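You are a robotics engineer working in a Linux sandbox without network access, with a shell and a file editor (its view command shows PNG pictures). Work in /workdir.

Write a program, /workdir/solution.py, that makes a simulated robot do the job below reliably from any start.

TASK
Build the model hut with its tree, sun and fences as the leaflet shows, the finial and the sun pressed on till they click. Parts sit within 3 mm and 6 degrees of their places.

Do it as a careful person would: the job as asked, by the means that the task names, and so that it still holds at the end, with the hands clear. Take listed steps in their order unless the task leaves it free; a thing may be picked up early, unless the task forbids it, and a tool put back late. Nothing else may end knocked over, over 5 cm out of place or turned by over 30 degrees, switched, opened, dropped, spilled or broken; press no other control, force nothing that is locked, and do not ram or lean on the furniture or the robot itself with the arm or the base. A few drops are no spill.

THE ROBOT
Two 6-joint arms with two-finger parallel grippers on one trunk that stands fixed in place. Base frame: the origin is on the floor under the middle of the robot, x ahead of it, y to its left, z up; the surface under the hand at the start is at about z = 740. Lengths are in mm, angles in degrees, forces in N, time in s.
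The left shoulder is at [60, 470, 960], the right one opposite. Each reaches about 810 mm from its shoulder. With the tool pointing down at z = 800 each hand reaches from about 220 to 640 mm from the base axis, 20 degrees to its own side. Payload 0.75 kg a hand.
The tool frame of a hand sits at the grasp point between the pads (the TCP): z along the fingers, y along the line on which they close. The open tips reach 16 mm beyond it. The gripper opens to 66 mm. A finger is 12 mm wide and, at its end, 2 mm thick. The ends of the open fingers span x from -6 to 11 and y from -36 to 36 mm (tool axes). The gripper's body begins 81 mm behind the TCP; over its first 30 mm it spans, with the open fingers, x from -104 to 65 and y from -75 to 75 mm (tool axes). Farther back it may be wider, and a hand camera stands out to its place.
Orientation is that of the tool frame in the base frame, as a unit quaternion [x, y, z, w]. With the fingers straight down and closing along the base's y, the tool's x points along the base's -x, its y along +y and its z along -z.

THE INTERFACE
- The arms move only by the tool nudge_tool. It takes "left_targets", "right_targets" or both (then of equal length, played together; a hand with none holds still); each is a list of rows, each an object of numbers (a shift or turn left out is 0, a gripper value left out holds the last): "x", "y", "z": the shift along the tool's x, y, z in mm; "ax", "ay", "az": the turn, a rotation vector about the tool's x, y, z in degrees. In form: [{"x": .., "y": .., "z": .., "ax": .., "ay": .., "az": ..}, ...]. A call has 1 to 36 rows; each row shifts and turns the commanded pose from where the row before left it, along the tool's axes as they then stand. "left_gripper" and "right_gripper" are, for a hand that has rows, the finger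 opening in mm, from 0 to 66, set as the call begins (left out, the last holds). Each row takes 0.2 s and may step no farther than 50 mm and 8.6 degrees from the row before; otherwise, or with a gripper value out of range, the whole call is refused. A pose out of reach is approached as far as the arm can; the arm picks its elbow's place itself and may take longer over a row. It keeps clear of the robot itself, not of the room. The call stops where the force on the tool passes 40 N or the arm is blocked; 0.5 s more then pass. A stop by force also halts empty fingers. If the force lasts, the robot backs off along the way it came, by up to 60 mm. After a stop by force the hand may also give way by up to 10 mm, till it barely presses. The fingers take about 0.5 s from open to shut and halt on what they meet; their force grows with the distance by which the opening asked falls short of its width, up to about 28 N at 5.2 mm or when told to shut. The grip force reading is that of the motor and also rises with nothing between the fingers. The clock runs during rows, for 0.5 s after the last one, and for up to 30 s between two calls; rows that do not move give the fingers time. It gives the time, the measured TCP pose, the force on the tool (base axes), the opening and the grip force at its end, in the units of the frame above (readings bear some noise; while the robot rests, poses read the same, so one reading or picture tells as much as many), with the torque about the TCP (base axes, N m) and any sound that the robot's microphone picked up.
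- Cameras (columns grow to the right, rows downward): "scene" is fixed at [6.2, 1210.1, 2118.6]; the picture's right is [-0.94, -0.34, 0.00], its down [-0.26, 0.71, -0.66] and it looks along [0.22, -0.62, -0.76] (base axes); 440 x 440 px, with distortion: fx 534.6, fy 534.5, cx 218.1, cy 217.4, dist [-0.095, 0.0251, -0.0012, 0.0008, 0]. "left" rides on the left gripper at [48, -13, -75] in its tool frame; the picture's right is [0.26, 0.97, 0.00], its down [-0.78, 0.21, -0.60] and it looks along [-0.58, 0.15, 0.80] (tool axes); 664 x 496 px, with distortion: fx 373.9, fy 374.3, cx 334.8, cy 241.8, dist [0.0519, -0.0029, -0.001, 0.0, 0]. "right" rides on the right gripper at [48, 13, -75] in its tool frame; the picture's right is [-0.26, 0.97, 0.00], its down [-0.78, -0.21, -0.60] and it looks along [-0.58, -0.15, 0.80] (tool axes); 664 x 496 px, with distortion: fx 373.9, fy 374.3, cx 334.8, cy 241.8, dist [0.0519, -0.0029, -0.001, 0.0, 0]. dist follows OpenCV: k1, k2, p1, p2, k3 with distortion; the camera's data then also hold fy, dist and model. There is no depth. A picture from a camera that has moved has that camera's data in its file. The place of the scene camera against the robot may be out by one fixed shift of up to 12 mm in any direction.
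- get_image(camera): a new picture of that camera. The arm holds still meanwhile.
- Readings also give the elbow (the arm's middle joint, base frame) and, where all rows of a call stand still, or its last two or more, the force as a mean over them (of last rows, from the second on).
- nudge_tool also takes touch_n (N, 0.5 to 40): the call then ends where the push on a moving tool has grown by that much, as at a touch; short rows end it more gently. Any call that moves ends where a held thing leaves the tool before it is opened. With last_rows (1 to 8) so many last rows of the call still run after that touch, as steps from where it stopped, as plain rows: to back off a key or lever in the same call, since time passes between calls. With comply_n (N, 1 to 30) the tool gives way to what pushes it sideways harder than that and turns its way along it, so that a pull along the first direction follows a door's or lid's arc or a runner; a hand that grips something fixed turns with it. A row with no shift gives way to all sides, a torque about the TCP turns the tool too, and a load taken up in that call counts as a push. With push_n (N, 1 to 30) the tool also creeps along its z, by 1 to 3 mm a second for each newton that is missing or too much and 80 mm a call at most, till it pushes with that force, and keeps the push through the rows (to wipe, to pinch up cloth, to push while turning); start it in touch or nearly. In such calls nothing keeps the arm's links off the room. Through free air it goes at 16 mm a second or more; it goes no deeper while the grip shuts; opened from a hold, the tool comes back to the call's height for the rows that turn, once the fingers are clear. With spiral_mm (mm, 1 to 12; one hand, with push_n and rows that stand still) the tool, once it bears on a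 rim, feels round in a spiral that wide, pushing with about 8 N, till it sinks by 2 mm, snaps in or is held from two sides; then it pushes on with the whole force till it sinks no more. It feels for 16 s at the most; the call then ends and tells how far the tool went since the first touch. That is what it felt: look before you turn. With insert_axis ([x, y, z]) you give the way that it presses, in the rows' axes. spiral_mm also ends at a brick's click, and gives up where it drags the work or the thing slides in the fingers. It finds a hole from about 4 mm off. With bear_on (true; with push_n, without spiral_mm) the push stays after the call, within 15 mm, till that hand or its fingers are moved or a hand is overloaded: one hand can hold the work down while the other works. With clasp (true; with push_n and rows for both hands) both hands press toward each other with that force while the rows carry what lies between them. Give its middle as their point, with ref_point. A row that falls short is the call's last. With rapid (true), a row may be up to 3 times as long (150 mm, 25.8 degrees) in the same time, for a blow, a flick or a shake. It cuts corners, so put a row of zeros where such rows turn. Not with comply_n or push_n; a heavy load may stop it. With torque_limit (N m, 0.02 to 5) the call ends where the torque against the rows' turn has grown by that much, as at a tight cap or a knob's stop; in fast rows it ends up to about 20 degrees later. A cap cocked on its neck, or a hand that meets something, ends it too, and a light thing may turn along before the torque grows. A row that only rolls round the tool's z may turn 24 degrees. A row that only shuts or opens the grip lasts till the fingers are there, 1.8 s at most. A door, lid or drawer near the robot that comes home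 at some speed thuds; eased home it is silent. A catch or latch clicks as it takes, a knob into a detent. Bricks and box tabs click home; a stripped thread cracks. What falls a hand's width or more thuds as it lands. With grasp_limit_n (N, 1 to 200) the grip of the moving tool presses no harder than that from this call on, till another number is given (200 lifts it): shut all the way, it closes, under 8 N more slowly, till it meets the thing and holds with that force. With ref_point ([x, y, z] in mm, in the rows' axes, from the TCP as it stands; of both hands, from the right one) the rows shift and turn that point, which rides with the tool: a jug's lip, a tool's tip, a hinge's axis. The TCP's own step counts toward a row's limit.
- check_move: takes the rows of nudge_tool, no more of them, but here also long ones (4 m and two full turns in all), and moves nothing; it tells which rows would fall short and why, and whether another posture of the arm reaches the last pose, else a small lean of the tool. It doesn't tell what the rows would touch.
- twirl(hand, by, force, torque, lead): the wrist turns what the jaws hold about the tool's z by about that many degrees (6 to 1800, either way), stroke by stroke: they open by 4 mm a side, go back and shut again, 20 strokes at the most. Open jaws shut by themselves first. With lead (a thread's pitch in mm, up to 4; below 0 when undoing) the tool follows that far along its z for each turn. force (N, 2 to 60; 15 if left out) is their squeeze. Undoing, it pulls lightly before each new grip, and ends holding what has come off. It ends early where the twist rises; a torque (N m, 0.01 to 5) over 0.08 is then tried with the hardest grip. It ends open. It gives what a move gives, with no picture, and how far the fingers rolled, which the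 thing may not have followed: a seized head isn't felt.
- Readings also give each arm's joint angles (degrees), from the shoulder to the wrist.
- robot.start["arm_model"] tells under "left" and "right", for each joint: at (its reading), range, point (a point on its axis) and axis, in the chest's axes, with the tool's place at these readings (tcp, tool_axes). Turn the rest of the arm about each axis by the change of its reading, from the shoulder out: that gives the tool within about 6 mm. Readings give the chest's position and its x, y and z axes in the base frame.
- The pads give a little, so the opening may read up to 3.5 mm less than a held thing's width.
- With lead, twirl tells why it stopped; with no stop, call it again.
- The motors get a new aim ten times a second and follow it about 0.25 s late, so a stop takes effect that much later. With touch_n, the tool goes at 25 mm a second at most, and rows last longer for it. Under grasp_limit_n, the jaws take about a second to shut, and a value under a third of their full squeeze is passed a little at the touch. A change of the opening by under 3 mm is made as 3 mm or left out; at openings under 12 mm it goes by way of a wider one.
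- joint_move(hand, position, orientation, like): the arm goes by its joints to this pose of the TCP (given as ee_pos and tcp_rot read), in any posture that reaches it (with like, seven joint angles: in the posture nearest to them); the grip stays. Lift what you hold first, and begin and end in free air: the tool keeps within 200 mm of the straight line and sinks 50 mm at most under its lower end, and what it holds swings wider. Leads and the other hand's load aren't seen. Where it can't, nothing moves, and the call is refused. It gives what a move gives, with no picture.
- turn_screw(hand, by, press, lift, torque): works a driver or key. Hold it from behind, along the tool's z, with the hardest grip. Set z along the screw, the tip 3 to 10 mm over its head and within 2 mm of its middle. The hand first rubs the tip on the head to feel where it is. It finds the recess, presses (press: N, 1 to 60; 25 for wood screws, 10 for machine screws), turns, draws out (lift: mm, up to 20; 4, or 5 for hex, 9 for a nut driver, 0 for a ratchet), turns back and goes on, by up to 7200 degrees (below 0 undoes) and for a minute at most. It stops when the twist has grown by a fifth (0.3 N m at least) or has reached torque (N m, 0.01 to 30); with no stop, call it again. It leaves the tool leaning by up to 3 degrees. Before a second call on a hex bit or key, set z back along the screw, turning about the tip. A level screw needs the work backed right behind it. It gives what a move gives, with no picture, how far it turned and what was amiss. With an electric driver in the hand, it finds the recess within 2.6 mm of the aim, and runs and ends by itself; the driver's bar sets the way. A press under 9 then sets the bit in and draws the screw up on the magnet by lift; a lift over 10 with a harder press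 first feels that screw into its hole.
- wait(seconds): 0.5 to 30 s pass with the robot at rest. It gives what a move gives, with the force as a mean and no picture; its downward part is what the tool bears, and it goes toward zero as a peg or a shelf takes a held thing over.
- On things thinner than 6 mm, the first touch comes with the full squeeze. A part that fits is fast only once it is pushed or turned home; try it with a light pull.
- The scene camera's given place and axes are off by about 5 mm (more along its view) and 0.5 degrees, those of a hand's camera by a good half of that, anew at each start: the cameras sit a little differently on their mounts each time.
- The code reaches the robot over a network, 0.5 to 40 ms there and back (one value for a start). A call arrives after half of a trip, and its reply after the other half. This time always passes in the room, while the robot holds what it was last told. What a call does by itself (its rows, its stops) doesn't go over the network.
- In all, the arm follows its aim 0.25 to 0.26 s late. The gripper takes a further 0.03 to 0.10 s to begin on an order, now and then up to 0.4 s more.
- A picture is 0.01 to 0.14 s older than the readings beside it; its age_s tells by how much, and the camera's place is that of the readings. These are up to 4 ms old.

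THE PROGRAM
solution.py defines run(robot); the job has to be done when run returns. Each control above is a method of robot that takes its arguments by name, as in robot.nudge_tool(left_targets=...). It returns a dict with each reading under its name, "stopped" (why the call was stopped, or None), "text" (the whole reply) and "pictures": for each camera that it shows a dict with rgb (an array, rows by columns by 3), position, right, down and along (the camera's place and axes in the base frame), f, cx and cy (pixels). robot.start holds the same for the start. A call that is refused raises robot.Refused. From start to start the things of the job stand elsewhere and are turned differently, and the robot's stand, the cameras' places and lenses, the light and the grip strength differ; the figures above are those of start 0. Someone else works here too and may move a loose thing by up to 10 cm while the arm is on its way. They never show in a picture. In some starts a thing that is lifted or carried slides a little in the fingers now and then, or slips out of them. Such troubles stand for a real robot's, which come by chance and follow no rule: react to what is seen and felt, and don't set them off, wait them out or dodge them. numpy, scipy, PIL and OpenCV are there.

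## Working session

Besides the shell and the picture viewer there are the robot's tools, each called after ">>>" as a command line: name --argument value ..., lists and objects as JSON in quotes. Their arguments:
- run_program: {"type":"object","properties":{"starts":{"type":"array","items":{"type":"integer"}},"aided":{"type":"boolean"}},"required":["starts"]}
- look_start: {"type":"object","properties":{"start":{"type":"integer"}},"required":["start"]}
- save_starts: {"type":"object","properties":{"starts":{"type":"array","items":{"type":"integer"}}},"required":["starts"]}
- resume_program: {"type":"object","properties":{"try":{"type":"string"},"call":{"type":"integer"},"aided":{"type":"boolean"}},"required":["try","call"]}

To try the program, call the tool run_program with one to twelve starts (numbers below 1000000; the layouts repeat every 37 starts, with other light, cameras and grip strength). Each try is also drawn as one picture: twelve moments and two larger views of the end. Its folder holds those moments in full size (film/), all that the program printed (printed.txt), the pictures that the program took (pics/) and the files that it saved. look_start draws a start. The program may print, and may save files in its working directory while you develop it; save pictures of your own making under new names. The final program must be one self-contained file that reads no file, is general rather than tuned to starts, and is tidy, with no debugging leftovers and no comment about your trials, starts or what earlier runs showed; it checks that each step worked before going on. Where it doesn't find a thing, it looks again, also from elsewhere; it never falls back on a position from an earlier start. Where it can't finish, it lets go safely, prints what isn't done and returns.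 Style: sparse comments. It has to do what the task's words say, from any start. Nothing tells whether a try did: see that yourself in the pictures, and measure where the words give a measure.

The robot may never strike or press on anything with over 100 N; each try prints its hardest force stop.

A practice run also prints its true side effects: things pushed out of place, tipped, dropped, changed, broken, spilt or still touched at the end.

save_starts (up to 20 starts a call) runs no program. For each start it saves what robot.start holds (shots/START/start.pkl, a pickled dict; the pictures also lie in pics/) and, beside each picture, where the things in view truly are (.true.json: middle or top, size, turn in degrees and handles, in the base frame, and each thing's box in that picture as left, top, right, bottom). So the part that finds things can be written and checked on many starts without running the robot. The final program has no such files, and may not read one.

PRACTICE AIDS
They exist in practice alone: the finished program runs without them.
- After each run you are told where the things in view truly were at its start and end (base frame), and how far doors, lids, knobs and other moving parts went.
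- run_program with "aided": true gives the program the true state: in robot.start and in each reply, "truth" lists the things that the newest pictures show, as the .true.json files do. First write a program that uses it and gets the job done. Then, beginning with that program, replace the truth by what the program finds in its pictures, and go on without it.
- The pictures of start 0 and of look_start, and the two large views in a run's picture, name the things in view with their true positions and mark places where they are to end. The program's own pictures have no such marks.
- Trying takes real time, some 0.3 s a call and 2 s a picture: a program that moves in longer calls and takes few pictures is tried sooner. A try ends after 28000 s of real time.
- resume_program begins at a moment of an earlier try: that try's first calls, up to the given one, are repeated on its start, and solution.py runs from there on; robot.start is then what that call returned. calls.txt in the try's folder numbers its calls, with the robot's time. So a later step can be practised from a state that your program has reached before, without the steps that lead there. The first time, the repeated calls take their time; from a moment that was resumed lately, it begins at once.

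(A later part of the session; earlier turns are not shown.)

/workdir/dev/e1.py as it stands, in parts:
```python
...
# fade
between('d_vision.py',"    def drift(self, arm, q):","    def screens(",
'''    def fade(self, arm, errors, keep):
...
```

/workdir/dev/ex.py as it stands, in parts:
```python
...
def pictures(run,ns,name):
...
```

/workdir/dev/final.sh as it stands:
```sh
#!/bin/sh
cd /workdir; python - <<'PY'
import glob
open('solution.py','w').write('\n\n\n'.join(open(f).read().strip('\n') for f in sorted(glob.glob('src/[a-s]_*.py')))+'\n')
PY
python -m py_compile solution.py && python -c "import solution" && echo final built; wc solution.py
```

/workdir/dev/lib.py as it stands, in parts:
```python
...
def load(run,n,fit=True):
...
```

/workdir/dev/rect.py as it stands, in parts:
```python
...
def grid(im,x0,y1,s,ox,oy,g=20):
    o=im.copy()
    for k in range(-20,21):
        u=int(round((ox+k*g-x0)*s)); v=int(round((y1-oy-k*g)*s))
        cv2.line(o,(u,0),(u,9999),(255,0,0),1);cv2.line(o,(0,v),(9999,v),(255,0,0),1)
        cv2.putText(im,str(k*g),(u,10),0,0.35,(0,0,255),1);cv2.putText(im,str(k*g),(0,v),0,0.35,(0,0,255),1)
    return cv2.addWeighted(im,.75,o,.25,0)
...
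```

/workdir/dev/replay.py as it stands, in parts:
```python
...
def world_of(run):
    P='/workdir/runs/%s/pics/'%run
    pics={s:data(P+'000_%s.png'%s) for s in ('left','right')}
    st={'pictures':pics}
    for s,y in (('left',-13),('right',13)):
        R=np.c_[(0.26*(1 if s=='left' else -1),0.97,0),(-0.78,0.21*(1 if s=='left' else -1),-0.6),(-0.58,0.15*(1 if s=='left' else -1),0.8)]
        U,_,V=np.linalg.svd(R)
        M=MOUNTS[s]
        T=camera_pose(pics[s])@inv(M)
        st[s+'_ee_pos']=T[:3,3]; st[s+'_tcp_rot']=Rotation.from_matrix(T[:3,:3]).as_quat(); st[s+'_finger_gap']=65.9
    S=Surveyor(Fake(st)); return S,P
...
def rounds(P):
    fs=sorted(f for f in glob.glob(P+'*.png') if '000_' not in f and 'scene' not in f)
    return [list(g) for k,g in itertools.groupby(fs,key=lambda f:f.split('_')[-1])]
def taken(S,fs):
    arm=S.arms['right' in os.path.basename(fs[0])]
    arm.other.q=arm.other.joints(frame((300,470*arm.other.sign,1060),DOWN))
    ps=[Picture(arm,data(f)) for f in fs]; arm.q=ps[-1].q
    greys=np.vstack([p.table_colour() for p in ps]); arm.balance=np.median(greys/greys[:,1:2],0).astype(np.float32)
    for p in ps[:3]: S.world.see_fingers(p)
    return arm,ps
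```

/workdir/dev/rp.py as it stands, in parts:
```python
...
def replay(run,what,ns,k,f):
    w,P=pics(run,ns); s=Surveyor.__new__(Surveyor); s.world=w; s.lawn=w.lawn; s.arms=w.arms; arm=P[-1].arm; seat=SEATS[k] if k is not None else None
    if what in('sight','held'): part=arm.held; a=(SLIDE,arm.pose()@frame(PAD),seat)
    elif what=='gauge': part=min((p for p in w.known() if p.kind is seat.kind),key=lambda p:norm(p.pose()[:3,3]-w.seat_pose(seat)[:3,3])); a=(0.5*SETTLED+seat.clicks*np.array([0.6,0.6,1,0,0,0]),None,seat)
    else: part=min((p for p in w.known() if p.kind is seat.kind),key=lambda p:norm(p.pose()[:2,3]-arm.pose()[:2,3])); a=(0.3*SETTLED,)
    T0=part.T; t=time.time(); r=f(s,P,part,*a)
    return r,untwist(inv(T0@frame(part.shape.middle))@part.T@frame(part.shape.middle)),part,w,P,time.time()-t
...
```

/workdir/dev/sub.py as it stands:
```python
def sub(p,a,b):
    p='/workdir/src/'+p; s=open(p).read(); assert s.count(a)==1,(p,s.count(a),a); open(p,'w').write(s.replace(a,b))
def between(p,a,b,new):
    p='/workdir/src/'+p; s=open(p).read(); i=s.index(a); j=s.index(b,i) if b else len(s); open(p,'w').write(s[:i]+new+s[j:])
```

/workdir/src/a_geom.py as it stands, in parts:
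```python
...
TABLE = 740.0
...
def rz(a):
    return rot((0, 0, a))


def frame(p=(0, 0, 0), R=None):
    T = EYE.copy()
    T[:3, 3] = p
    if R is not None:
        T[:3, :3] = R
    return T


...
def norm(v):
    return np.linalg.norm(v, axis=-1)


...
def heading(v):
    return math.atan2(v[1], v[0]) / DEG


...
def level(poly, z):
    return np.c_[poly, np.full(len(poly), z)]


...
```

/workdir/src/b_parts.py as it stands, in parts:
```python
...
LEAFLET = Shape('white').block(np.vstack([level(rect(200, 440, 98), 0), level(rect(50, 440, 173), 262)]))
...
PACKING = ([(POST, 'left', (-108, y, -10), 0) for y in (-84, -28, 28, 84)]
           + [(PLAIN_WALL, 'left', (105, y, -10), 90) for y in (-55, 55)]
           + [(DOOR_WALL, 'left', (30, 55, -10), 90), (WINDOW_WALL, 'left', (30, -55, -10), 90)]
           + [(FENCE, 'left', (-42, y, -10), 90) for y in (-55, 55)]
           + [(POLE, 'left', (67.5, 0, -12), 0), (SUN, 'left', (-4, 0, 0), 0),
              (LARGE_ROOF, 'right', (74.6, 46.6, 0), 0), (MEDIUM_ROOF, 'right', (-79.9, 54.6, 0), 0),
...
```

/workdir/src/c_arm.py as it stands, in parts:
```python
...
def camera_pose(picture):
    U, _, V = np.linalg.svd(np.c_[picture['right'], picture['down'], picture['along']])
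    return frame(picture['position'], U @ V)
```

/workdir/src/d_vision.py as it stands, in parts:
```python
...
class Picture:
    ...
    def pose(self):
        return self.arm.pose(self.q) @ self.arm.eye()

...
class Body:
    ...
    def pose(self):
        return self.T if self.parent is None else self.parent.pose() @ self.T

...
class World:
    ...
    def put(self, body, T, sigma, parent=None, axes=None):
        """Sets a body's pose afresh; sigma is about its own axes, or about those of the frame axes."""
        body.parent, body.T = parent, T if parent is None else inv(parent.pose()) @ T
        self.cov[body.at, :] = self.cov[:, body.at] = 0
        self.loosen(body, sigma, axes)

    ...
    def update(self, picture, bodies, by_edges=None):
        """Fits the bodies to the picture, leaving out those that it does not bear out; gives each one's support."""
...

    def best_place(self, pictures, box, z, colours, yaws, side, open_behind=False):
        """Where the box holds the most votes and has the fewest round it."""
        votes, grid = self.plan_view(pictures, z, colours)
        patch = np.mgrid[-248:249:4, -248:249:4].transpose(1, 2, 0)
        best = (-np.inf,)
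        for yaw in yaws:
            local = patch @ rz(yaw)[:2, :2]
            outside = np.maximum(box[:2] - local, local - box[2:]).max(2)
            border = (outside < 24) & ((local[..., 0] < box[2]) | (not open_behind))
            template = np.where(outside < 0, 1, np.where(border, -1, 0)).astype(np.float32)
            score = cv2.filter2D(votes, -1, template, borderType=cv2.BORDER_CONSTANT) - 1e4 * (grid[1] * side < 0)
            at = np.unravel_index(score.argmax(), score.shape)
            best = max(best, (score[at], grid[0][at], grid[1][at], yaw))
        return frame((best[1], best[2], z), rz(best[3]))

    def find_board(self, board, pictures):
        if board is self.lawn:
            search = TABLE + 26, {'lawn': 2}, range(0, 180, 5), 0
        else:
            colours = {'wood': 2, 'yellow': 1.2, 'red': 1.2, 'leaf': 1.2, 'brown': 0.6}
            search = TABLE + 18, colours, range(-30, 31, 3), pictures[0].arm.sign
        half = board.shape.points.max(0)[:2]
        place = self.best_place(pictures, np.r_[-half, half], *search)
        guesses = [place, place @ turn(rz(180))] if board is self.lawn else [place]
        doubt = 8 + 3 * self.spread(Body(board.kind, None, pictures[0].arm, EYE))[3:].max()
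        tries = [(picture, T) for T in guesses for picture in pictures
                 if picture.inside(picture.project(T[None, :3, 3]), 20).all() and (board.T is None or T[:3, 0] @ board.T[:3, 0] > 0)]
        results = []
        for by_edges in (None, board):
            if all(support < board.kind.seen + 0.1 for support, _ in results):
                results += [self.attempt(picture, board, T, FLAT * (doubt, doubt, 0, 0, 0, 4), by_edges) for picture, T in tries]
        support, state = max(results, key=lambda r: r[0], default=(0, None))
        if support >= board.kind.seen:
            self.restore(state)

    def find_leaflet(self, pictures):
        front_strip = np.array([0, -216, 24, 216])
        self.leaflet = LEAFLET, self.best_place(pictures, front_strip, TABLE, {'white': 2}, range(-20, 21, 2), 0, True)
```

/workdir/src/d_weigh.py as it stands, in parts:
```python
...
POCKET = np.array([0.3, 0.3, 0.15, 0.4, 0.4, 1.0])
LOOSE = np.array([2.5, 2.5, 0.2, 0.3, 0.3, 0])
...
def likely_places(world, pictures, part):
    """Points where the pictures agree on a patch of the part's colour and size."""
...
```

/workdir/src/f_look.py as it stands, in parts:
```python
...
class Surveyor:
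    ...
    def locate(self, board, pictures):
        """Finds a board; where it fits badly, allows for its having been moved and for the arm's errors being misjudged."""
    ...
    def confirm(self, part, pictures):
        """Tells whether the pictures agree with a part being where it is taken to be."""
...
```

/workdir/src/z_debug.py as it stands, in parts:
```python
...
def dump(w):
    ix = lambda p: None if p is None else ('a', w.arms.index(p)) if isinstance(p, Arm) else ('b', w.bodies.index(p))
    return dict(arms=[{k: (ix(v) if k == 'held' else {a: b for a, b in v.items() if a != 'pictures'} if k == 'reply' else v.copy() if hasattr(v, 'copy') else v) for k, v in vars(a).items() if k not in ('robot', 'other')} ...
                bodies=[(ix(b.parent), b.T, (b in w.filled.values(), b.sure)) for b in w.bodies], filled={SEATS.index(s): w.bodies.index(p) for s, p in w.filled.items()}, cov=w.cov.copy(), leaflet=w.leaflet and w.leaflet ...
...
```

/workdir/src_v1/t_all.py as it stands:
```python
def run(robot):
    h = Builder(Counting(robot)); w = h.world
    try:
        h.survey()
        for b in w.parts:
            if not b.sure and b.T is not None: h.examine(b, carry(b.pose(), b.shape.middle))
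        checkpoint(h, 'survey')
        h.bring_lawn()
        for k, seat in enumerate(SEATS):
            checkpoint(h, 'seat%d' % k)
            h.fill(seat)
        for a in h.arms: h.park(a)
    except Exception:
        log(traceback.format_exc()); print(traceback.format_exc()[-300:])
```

View /workdir/v/a.png

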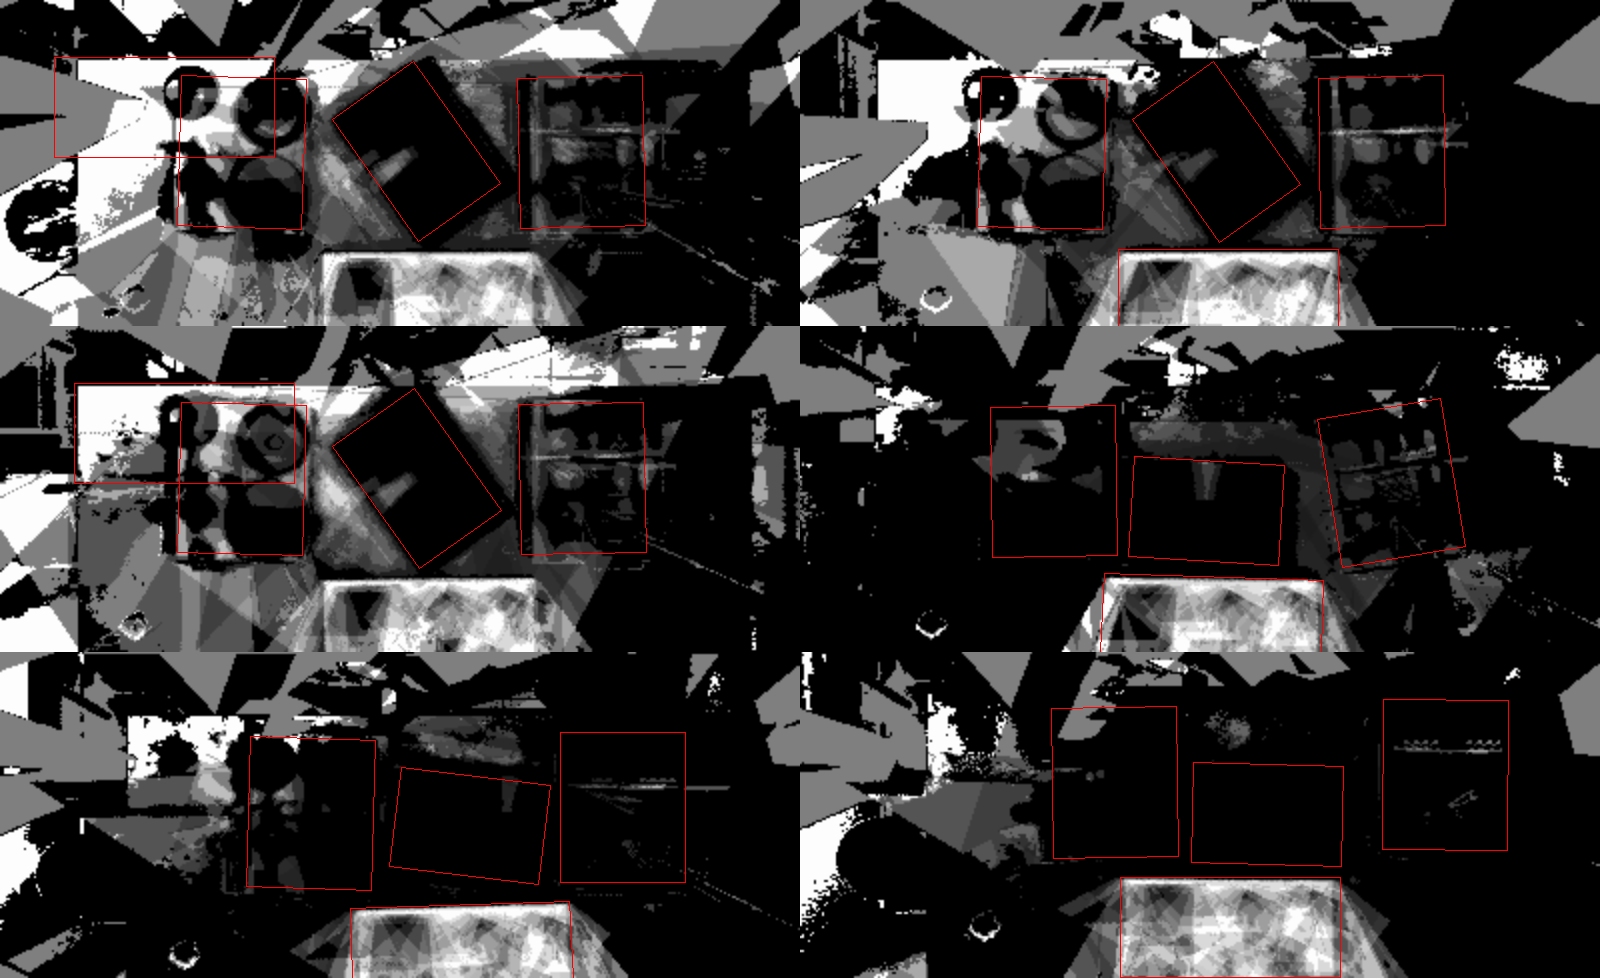

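```bash
cd /workdir; cat > dev/e_tmp.py <<'EOF'
from sub import *
sub('d_vision.py',"def best_place(self, pictures, box, z, colours, yaws, side, open_behind=False):","def best_place(self, pictures, box, z, colours, yaws, allowed, open_behind=False):")
sub('d_vision.py',"score = cv2.filter2D(votes, -1, template, borderType=cv2.BORDER_CONSTANT) - 1e4 * (grid[1] * side < 0)",
 "score = np.where(allowed(*grid), cv2.filter2D(votes, -1, template, borderType=cv2.BORDER_CONSTANT), -np.inf)")
sub('d_vision.py',"range(0, 180, 5), 0\n","range(0, 180, 5), lambda x, y: True\n")
sub('d_vision.py',"range(-30, 31, 3), pictures[0].arm.sign\n","range(-30, 31, 3), lambda x, y: y * pictures[0].arm.sign >= 0\n")
between('d_vision.py',"    def find_leaflet(self, pictures):",None,'''    def find_leaflet(self, pictures):
        lawn, left, right = (board.pose()[:3, 3] for board in self.boards)

        def behind_lawn(x, y):
            return (x > lawn[0]) & (y > right[1]) & (y < left[1])

        front_strip = np.array([0, -216, 24, 216])
        self.leaflet = LEAFLET, self.best_place(pictures, front_strip, TABLE, {'white': 2}, range(-20, 21, 2), behind_lawn, True)
''')
EOF
cd dev; python e_tmp.py; grep -n "boards =\|def boards" -A2 ../src/d_vision.py; cat > reg.py <<'EOF'
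import os,sys
src=sys.argv[1]
from replay import *
import lib,replay
for f in sorted(glob.glob('/workdir/%s/[a-s]_*.py'%src)): exec(compile(open(f).read(),f,'exec'),lib.__dict__)
replay.__dict__.update({k:v for k,v in lib.__dict__.items() if not k.startswith('__')}); globals().update({k:v for k,v in lib.__dict__.items() if not k.startswith('__') and k not in('f','src')})
res={}
runs=sorted(glob.glob('/workdir/runs/05[123]_start*'))+['/workdir/runs/'+r for r in '043_start88 047_start96 031_start116 039_start66 039_start49 041_start83 031_start72'.split()]
for d in runs:
    run=os.path.basename(d)
    try:
        S,P=world_of(run); w=S.world; R=rounds(P); pictures=[]; sup=[]
        for fs in R[:2]:
            arm,ps=taken(S,fs[:6])
            S.locate(S.lawn,ps[:3]); S.locate(w.trays[arm.side],ps[1:]); pictures+=ps
        w.find_leaflet(pictures)
        for part, (_, side, at, yaw) in zip(w.parts, PACKING):
            w.put(part, w.trays[side].pose() @ frame(at, rz(yaw)), POCKET if at[2] else LOOSE, w.trays[side]); part.sure = True
        miss=[p for p in w.parts if not S.confirm(p,pictures)]
        for p in miss: p.sure=False
        res[run]=(np.array([[*T[:2,3],heading(T[:3,0])] for T in [b.pose() for b in w.boards]+[w.leaflet[1]]]),{p.kind.name:likely_places(w,pictures,p)[:1] for p in miss})
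    except Trouble as e: res[run]=str(e)
pickle.dump(res,open('/tmp/reg_%s.pkl'%src,'wb'))
EOF
export OMP_NUM_THREADS=1 OPENBLAS_NUM_THREADS=1; (timeout 560 python reg.py src_bak_053 & timeout 560 python reg.py src; wait); python - <<'EOF'
import pickle,numpy as np
a,b=(pickle.load(open('/tmp/reg_%s.pkl'%s,'rb')) for s in ('src_bak_053','src'))
for r in a:
    if isinstance(a[r],str) or isinstance(b[r],str): print(r,a[r] if isinstance(a[r],str) else 'ok',b[r]); continue
    d=np.abs(a[r][0]-b[r][0]).max(1).round(1)
    lead=[(k,a[r][1][k],b[r][1][k]) for k in a[r][1] if k in b[r][1] and (len(a[r][1][k])!=len(b[r][1][k]) or a[r][1][k] and np.linalg.norm(a[r][1][k][0]-b[r][1][k][0])>15)]
    if d.max()>0.3 or set(a[r][1])!=set(b[r][1]) or lead: print(r,d,set(a[r][1])^set(b[r][1]),lead)
print(len(a))
EOF
```

```text
051_start110 [0.  0.  0.1 0. ] set() [('small crown', [array([ 664.  , -336.  ,  753.65])], [array([ 656.  , -328.  ,  765.65])])]
051_start118 [0.6 0.7 0.6 4. ] set() []
051_start120 [0.7 0.7 0.7 0. ] set() []
051_start125 [0.5 0.5 0.5 0. ] set() []
051_start126 [0.9 0.8 0.9 0. ] set() []
052_start131 [0.4 0.6 0.2 0. ] set() []
052_start138 [0. 0. 0. 4.] set() []
053_start335 the tray is not in sight (array([[ 453.54197798,   32.53275487,   35.40624465],
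       [ 453.89967325,  363.07628613,    0.99805055],
       [ 454.78998482, -316.69976104,   -1.6404985 ],
       [ 650.        ,   60.        ,    0.        ]]), {'sun': [array([520.  , 268.  , 755.15])], 'small roof': [array([ 356.  , -404.  ,  757.45])], 'small crown': [array([ 592.  , -396.  ,  777.65])]})
031_start116 [0.3 1.  1.5 4. ] set() []
43
```

>>> save_starts --starts '[400,401,402,403,404,405,406,407,408,409,410,411,412,413,414,415,416,417,418,419]'

```text
shots/400: start.pkl, pics/000_scene.true.json, pics/000_right.true.json, pics/000_left.true.json
shots/401: start.pkl, pics/000_scene.true.json, pics/000_right.true.json, pics/000_left.true.json
shots/402: start.pkl, pics/000_scene.true.json, pics/000_right.true.json, pics/000_left.true.json
shots/403: start.pkl, pics/000_scene.true.json, pics/000_right.true.json, pics/000_left.true.json
shots/404: start.pkl, pics/000_scene.true.json, pics/000_right.true.json, pics/000_left.true.json
shots/405: start.pkl, pics/000_scene.true.json, pics/000_right.true.json, pics/000_left.true.json
shots/406: start.pkl, pics/000_scene.true.json, pics/000_right.true.json, pics/000_left.true.json
shots/407: start.pkl, pics/000_scene.true.json, pics/000_right.true.json, pics/000_left.true.json
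shots/408: start.pkl, pics/000_scene.true.json, pics/000_right.true.json, pics/000_left.true.json
shots/409: start.pkl, pics/000_scene.true.json, pics/000_right.true.json, pics/000_left.true.json
shots/410: start.pkl, pics/000_scene.true.json, pics/000_right.true.json, pics/000_left.true.json
shots/411: start.pkl, pics/000_scene.true.json, pics/000_right.true.json, pics/000_left.true.json
shots/412: start.pkl, pics/000_scene.true.json, pics/000_right.true.json, pics/000_left.true.json
shots/413: start.pkl, pics/000_scene.true.json, pics/000_right.true.json, pics/000_left.true.json
shots/414: start.pkl, pics/000_scene.true.json, pics/000_right.true.json, pics/000_left.true.json
shots/415: start.pkl, pics/000_scene.true.json, pics/000_right.true.json, pics/000_left.true.json
shots/416: start.pkl, pics/000_scene.true.json, pics/000_right.true.json, pics/000_left.true.json
shots/417: start.pkl, pics/000_scene.true.json, pics/000_right.true.json, pics/000_left.true.json
shots/418: start.pkl, pics/000_scene.true.json, pics/000_right.true.json, pics/000_left.true.json
shots/419: start.pkl, pics/000_scene.true.json, pics/000_right.true.json, pics/000_left.true.json
```

```bash
ls /workdir/shots/400 /workdir/shots/400/pics
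```

```text
/workdir/shots/400:
pics
start.pkl

/workdir/shots/400/pics:
000_left.json
000_left.png
000_left.true.json
000_right.json
000_right.png
000_right.true.json
000_scene.json
000_scene.png
000_scene.true.json
```

```bash
cd /workdir/dev; cat > scr.py <<'EOF'
from replay import *
def metrics(P):
    out=[]
    for s in ('left','right'):
        im=cv2.imread(P+'000_%s.png'%s)[:,:,::-1].astype(np.float32); d=json.load(open(P+'000_%s.json'%s))
        T=camera_pose(d); uv=np.mgrid[4:664:6,4:496:6].reshape(2,-1).T
        rays=level((uv-(d['cx'],d['cy']))/d['f'],1)@T[:3,:3].T; G=T[:3,3]+rays*((TABLE-T[2,3])/np.minimum(rays[:,2],-1e-3))[:,None]
        sm=cv2.GaussianBlur(im,(0,0),1.2); rgb=sm[uv[:,1],uv[:,0]]; top=rgb.max(1)
        on=(G[:,0]>290)&(G[:,0]<950)&(np.abs(G[:,1])<680)&(top>72)&(top<235)&(np.ptp(rgb,axis=1)<0.2*top)
        g=np.median(rgb[on],0) if on.sum()>50 else np.full(3,np.nan)
        noise=np.median(np.abs(im-sm)[uv[on,1],uv[on,0],1])*1.5
        grey=im.mean(2); e=lambda b: np.percentile(np.hypot(*np.gradient(cv2.GaussianBlur(grey,(0,0),b))),99.7)
        out+=[g[1],100*(g[0]/g[1]-1),100*(g[2]/g[1]-1),noise,e(0.5)/e(2)]
    return out
old={};new={}
for d in sorted(glob.glob('/workdir/runs/0[3-5]*_start*')):
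    n=int(d.split('start')[-1])
    if n not in old and os.path.exists(d+'/pics/000_left.png'): old[n]=metrics(d+'/pics/')
for d in glob.glob('/workdir/shots/*'):
    n=int(os.path.basename(d))
    if n>=400 and n not in old: new[n]=metrics(d+'/pics/')
A=np.array(list(old.values())); lo,hi=np.nanpercentile(A,3,axis=0),np.nanpercentile(A,97,axis=0)
print('min',np.nanmin(A,0));print('lo ',lo);print('hi ',hi);print('max',np.nanmax(A,0))
for n in (335,118,96,88): print(n,np.array(old[n]))
for n in sorted(new):
    m=np.array(new[n]); f=np.flatnonzero((m<lo)|(m>hi))
    if len(f): print(n,n%37,m,f)
EOF
python scr.py
```

```text
min [ 97.52 -10.64  -6.45   0.72   1.78 101.66  -9.94  -7.74   0.7    1.7 ]
lo  [108.95  -7.38  -4.89   0.77   1.82 116.8   -7.8   -3.33   0.72   1.8 ]
hi  [153.68   1.81   4.52   2.38   2.79 172.36   1.44   4.44   2.36   2.63]
max [164.93   8.94   5.92   2.67   3.   188.42  15.     6.27   2.75   2.66]
335 [126.74  -2.2   -2.17   0.87   2.12 177.1   -0.68  -2.9    1.64   2.52]
118 [154.07  -3.95   1.53   1.66   2.22 134.17  -5.99   1.71   1.31   2.26]
96 [123.96  -5.63   0.69   1.83   2.28 156.81  -6.59   3.67   0.89   2.01]
88 [164.93  -0.88  -1.05   0.97   1.96 111.33  -1.99  -1.19   0.79   2.19]
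400 30 [109.03  -2.65  -2.14   1.1    1.81 130.73   1.7   -5.11   1.88   2.51] [4 6 7]
401 31 [134.76  -4.93   2.54   2.01   2.44 156.59  -4.99   0.6    0.99   2.68] [9]
410 3 [120.7   -1.94   0.13   2.39   2.38 155.73  -1.64   1.01   1.65   2.49] [3]
413 6 [156.85  -1.18   1.38   1.86   2.21 134.73  -6.94   3.91   0.8    2.16] [0]
414 7 [118.37  -1.43  -1.2    1.84   2.16 144.8    4.09  -4.08   0.75   2.22] [6 7]
415 8 [121.87  -2.    -1.94   1.43   2.05 132.42  -1.12  -4.56   0.81   2.26] [7]
416 9 [109.68  -3.59  -0.66   0.96   2.91 137.23  -0.33  -4.68   1.88   2.45] [4 7]
417 10 [118.33  -5.45  -0.53   2.47   2.72 120.4    1.05  -2.85   0.81   1.84] [3]
418 11 [126.27  -2.75   2.21   2.29   2.7  174.69  -2.96   0.25   0.93   2.47] [5]
```

>>> save_starts --starts '[420,421,422,423,424,425,426,427,428,429,430,431,432,433,434,435,436,437,438,439]'

```text
shots/420: start.pkl, pics/000_scene.true.json, pics/000_right.true.json, pics/000_left.true.json
shots/421: start.pkl, pics/000_scene.true.json, pics/000_right.true.json, pics/000_left.true.json
shots/422: start.pkl, pics/000_scene.true.json, pics/000_right.true.json, pics/000_left.true.json
shots/423: start.pkl, pics/000_scene.true.json, pics/000_right.true.json, pics/000_left.true.json
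shots/424: start.pkl, pics/000_scene.true.json, pics/000_right.true.json, pics/000_left.true.json
shots/425: start.pkl, pics/000_scene.true.json, pics/000_right.true.json, pics/000_left.true.json
shots/426: start.pkl, pics/000_scene.true.json, pics/000_right.true.json, pics/000_left.true.json
shots/427: start.pkl, pics/000_scene.true.json, pics/000_right.true.json, pics/000_left.true.json
shots/428: start.pkl, pics/000_scene.true.json, pics/000_right.true.json, pics/000_left.true.json
shots/429: start.pkl, pics/000_scene.true.json, pics/000_right.true.json, pics/000_left.true.json
shots/430: start.pkl, pics/000_scene.true.json, pics/000_right.true.json, pics/000_left.true.json
shots/431: start.pkl, pics/000_scene.true.json, pics/000_right.true.json, pics/000_left.true.json
shots/432: start.pkl, pics/000_scene.true.json, pics/000_right.true.json, pics/000_left.true.json
shots/433: start.pkl, pics/000_scene.true.json, pics/000_right.true.json, pics/000_left.true.json
shots/434: start.pkl, pics/000_scene.true.json, pics/000_right.true.json, pics/000_left.true.json
shots/435: start.pkl, pics/000_scene.true.json, pics/000_right.true.json, pics/000_left.true.json
shots/436: start.pkl, pics/000_scene.true.json, pics/000_right.true.json, pics/000_left.true.json
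shots/437: start.pkl, pics/000_scene.true.json, pics/000_right.true.json, pics/000_left.true.json
shots/438: start.pkl, pics/000_scene.true.json, pics/000_right.true.json, pics/000_left.true.json
shots/439: start.pkl, pics/000_scene.true.json, pics/000_right.true.json, pics/000_left.true.json
```

>>> save_starts --starts '[440,441,442,443,444,445,446,447,448,449,450,451,452,453,454,455,456,457,458,459]'

```text
shots/440: start.pkl, pics/000_scene.true.json, pics/000_right.true.json, pics/000_left.true.json
shots/441: start.pkl, pics/000_scene.true.json, pics/000_right.true.json, pics/000_left.true.json
shots/442: start.pkl, pics/000_scene.true.json, pics/000_right.true.json, pics/000_left.true.json
shots/443: start.pkl, pics/000_scene.true.json, pics/000_right.true.json, pics/000_left.true.json
shots/444: start.pkl, pics/000_scene.true.json, pics/000_right.true.json, pics/000_left.true.json
shots/445: start.pkl, pics/000_scene.true.json, pics/000_right.true.json, pics/000_left.true.json
shots/446: start.pkl, pics/000_scene.true.json, pics/000_right.true.json, pics/000_left.true.json
shots/447: start.pkl, pics/000_scene.true.json, pics/000_right.true.json, pics/000_left.true.json
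shots/448: start.pkl, pics/000_scene.true.json, pics/000_right.true.json, pics/000_left.true.json
shots/449: start.pkl, pics/000_scene.true.json, pics/000_right.true.json, pics/000_left.true.json
shots/450: start.pkl, pics/000_scene.true.json, pics/000_right.true.json, pics/000_left.true.json
shots/451: start.pkl, pics/000_scene.true.json, pics/000_right.true.json, pics/000_left.true.json
shots/452: start.pkl, pics/000_scene.true.json, pics/000_right.true.json, pics/000_left.true.json
shots/453: start.pkl, pics/000_scene.true.json, pics/000_right.true.json, pics/000_left.true.json
shots/454: start.pkl, pics/000_scene.true.json, pics/000_right.true.json, pics/000_left.true.json
shots/455: start.pkl, pics/000_scene.true.json, pics/000_right.true.json, pics/000_left.true.json
shots/456: start.pkl, pics/000_scene.true.json, pics/000_right.true.json, pics/000_left.true.json
shots/457: start.pkl, pics/000_scene.true.json, pics/000_right.true.json, pics/000_left.true.json
shots/458: start.pkl, pics/000_scene.true.json, pics/000_right.true.json, pics/000_left.true.json
shots/459: start.pkl, pics/000_scene.true.json, pics/000_right.true.json, pics/000_left.true.json
```

>>> save_starts --starts '[460,461,462,463,464,465,466,467,468,469,470,471,472,473,474,475,476,477,478,479]'

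```text
shots/460: start.pkl, pics/000_scene.true.json, pics/000_right.true.json, pics/000_left.true.json
shots/461: start.pkl, pics/000_scene.true.json, pics/000_right.true.json, pics/000_left.true.json
shots/462: start.pkl, pics/000_scene.true.json, pics/000_right.true.json, pics/000_left.true.json
shots/463: start.pkl, pics/000_scene.true.json, pics/000_right.true.json, pics/000_left.true.json
shots/464: start.pkl, pics/000_scene.true.json, pics/000_right.true.json, pics/000_left.true.json
shots/465: start.pkl, pics/000_scene.true.json, pics/000_right.true.json, pics/000_left.true.json
shots/466: start.pkl, pics/000_scene.true.json, pics/000_right.true.json, pics/000_left.true.json
shots/467: start.pkl, pics/000_scene.true.json, pics/000_right.true.json, pics/000_left.true.json
shots/468: start.pkl, pics/000_scene.true.json, pics/000_right.true.json, pics/000_left.true.json
shots/469: start.pkl, pics/000_scene.true.json, pics/000_right.true.json, pics/000_left.true.json
shots/470: start.pkl, pics/000_scene.true.json, pics/000_right.true.json, pics/000_left.true.json
shots/471: start.pkl, pics/000_scene.true.json, pics/000_right.true.json, pics/000_left.true.json
shots/472: start.pkl, pics/000_scene.true.json, pics/000_right.true.json, pics/000_left.true.json
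shots/473: start.pkl, pics/000_scene.true.json, pics/000_right.true.json, pics/000_left.true.json
shots/474: start.pkl, pics/000_scene.true.json, pics/000_right.true.json, pics/000_left.true.json
shots/475: start.pkl, pics/000_scene.true.json, pics/000_right.true.json, pics/000_left.true.json
shots/476: start.pkl, pics/000_scene.true.json, pics/000_right.true.json, pics/000_left.true.json
shots/477: start.pkl, pics/000_scene.true.json, pics/000_right.true.json, pics/000_left.true.json
shots/478: start.pkl, pics/000_scene.true.json, pics/000_right.true.json, pics/000_left.true.json
shots/479: start.pkl, pics/000_scene.true.json, pics/000_right.true.json, pics/000_left.true.json
```

```bash
cd /workdir/dev; python scr.py; cat b.sh; grep -n "attempt\|best_place\|opening\|find_" ../src/z_debug.py
```

```text
min [ 97.52 -10.64  -6.45   0.72   1.78 101.66  -9.94  -7.74   0.7    1.7 ]
lo  [108.95  -7.38  -4.89   0.77   1.82 116.8   -7.8   -3.33   0.72   1.8 ]
hi  [153.68   1.81   4.52   2.38   2.79 172.36   1.44   4.44   2.36   2.63]
max [164.93   8.94   5.92   2.67   3.   188.42  15.     6.27   2.75   2.66]
335 [126.74  -2.2   -2.17   0.87   2.12 177.1   -0.68  -2.9    1.64   2.52]
118 [154.07  -3.95   1.53   1.66   2.22 134.17  -5.99   1.71   1.31   2.26]
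96 [123.96  -5.63   0.69   1.83   2.28 156.81  -6.59   3.67   0.89   2.01]
88 [164.93  -0.88  -1.05   0.97   1.96 111.33  -1.99  -1.19   0.79   2.19]
400 30 [109.03  -2.65  -2.14   1.1    1.81 130.73   1.7   -5.11   1.88   2.51] [4 6 7]
401 31 [134.76  -4.93   2.54   2.01   2.44 156.59  -4.99   0.6    0.99   2.68] [9]
410 3 [120.7   -1.94   0.13   2.39   2.38 155.73  -1.64   1.01   1.65   2.49] [3]
413 6 [156.85  -1.18   1.38   1.86   2.21 134.73  -6.94   3.91   0.8    2.16] [0]
414 7 [118.37  -1.43  -1.2    1.84   2.16 144.8    4.09  -4.08   0.75   2.22] [6 7]
415 8 [121.87  -2.    -1.94   1.43   2.05 132.42  -1.12  -4.56   0.81   2.26] [7]
416 9 [109.68  -3.59  -0.66   0.96   2.91 137.23  -0.33  -4.68   1.88   2.45] [4 7]
417 10 [118.33  -5.45  -0.53   2.47   2.72 120.4    1.05  -2.85   0.81   1.84] [3]
418 11 [126.27  -2.75   2.21   2.29   2.7  174.69  -2.96   0.25   0.93   2.47] [5]
421 14 [124.94  -2.11  -0.19   1.36   2.52 125.81  -3.69   3.75   1.38   1.77] [9]
422 15 [124.52  -8.06   8.45   2.08   2.28 169.35  -3.88   1.67   0.73   2.21] [1 2]
425 18 [105.37   2.38  -6.74   0.82   2.35 130.67  -2.37  -1.77   1.     2.38] [0 1 2]
426 19 [144.8   -5.12   1.55   0.83   2.3  113.01  -2.86   1.49   0.76   2.42] [5]
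427 20 [121.53  -1.65  -0.91   1.45   2.3  141.4   -0.69  -3.66   0.87   2.58] [7]
428 21 [109.79   3.79  -6.33   0.84   2.6  151.92  -6.1    1.76   1.22   2.33] [1 2]
429 22 [111.54  -3.13  -2.15   1.76   2.13 175.61  -0.5   -2.25   1.01   2.23] [5]
433 26 [143.17  -1.52  -3.62   1.19   2.33 159.9   -0.04  -3.47   1.33   1.86] [7]
435 28 [158.41  -1.46  -2.76   0.96   2.21 138.49  -4.1   -0.19   1.43   1.93] [0]
438 31 [107.94  -1.22  -0.01   1.19   2.24 143.79  -3.05   1.68   1.15   2.  ] [0]
440 33 [115.67  -6.1    2.89   1.67   1.95 161.81 -10.     6.     0.93   2.29] [6 7]
442 35 [130.49  -2.92  -0.47   1.15   2.28 161.97   1.68  -2.66   0.73   1.85] [6]
443 36 [156.19  -6.32  -2.05   1.32   2.65 110.29  -4.21  -6.3    0.8    1.81] [0 5 7]
446 2 [136.6   -5.9    2.84   1.14   2.75 138.57  -3.02   1.69   0.68   1.85] [8]
448 4 [130.89 -10.92   4.61   1.11   2.06 129.77  -5.77   1.58   0.85   2.35] [1 2]
449 5 [154.32  -1.03  -1.17   0.88   2.09 177.7   -3.62   1.11   0.77   2.02] [0 5]
451 7 [119.46   1.21  -1.95   1.7    1.76 136.35  -3.02   1.45   0.9    2.06] [4]
454 10 [109.79  -4.39   1.04   0.79   2.27 136.05   0.37  -1.05   1.47   2.71] [9]
458 14 [115.51  -6.03   1.71   1.16   2.26 111.    -3.6    1.56   1.21   1.97] [5]
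460 16 [122.95  10.49  -6.03   1.33   2.62 133.21  -4.84   0.81   1.49   2.6 ] [1 2]
461 17 [105.98   2.29  -4.17   2.04   2.85 130.76  -4.34   0.42   0.98   2.18] [0 1 4]
464 20 [132.66  -3.77   3.16   2.47   2.69 137.26  -3.01   1.04   1.27   2.56] [3]
467 23 [117.28  -3.    -1.12   1.22   1.98 112.19  -1.23   0.72   2.51   2.39] [5 8]
474 30 [117.67  -4.69  12.3    1.33   2.43 132.74  -5.52   2.45   1.28   2.47] [2]
475 31 [122.4    2.89  -3.61   1.32   2.25 142.26  -4.78   0.74   0.74   1.82] [1]
#!/bin/sh
cd /workdir; cat src/[a-s]_*.py src/z_debug.py src/$1 > solution.py; python -m py_compile solution.py && echo built
```

```bash
cd /workdir; cp -r src src_bak_054; dev/final.sh; cp solution.py final_054.py; dev/b.sh t_all.py; python -c "import solution"; tail -5 solution.py
```

```text
final built
  2512  15858 125166 solution.py
built
_run = run
def run(robot): _run(Counting(robot))
def go_on(h):
    globals()['Builder'] = lambda robot: h
    _run(h.robot)
```

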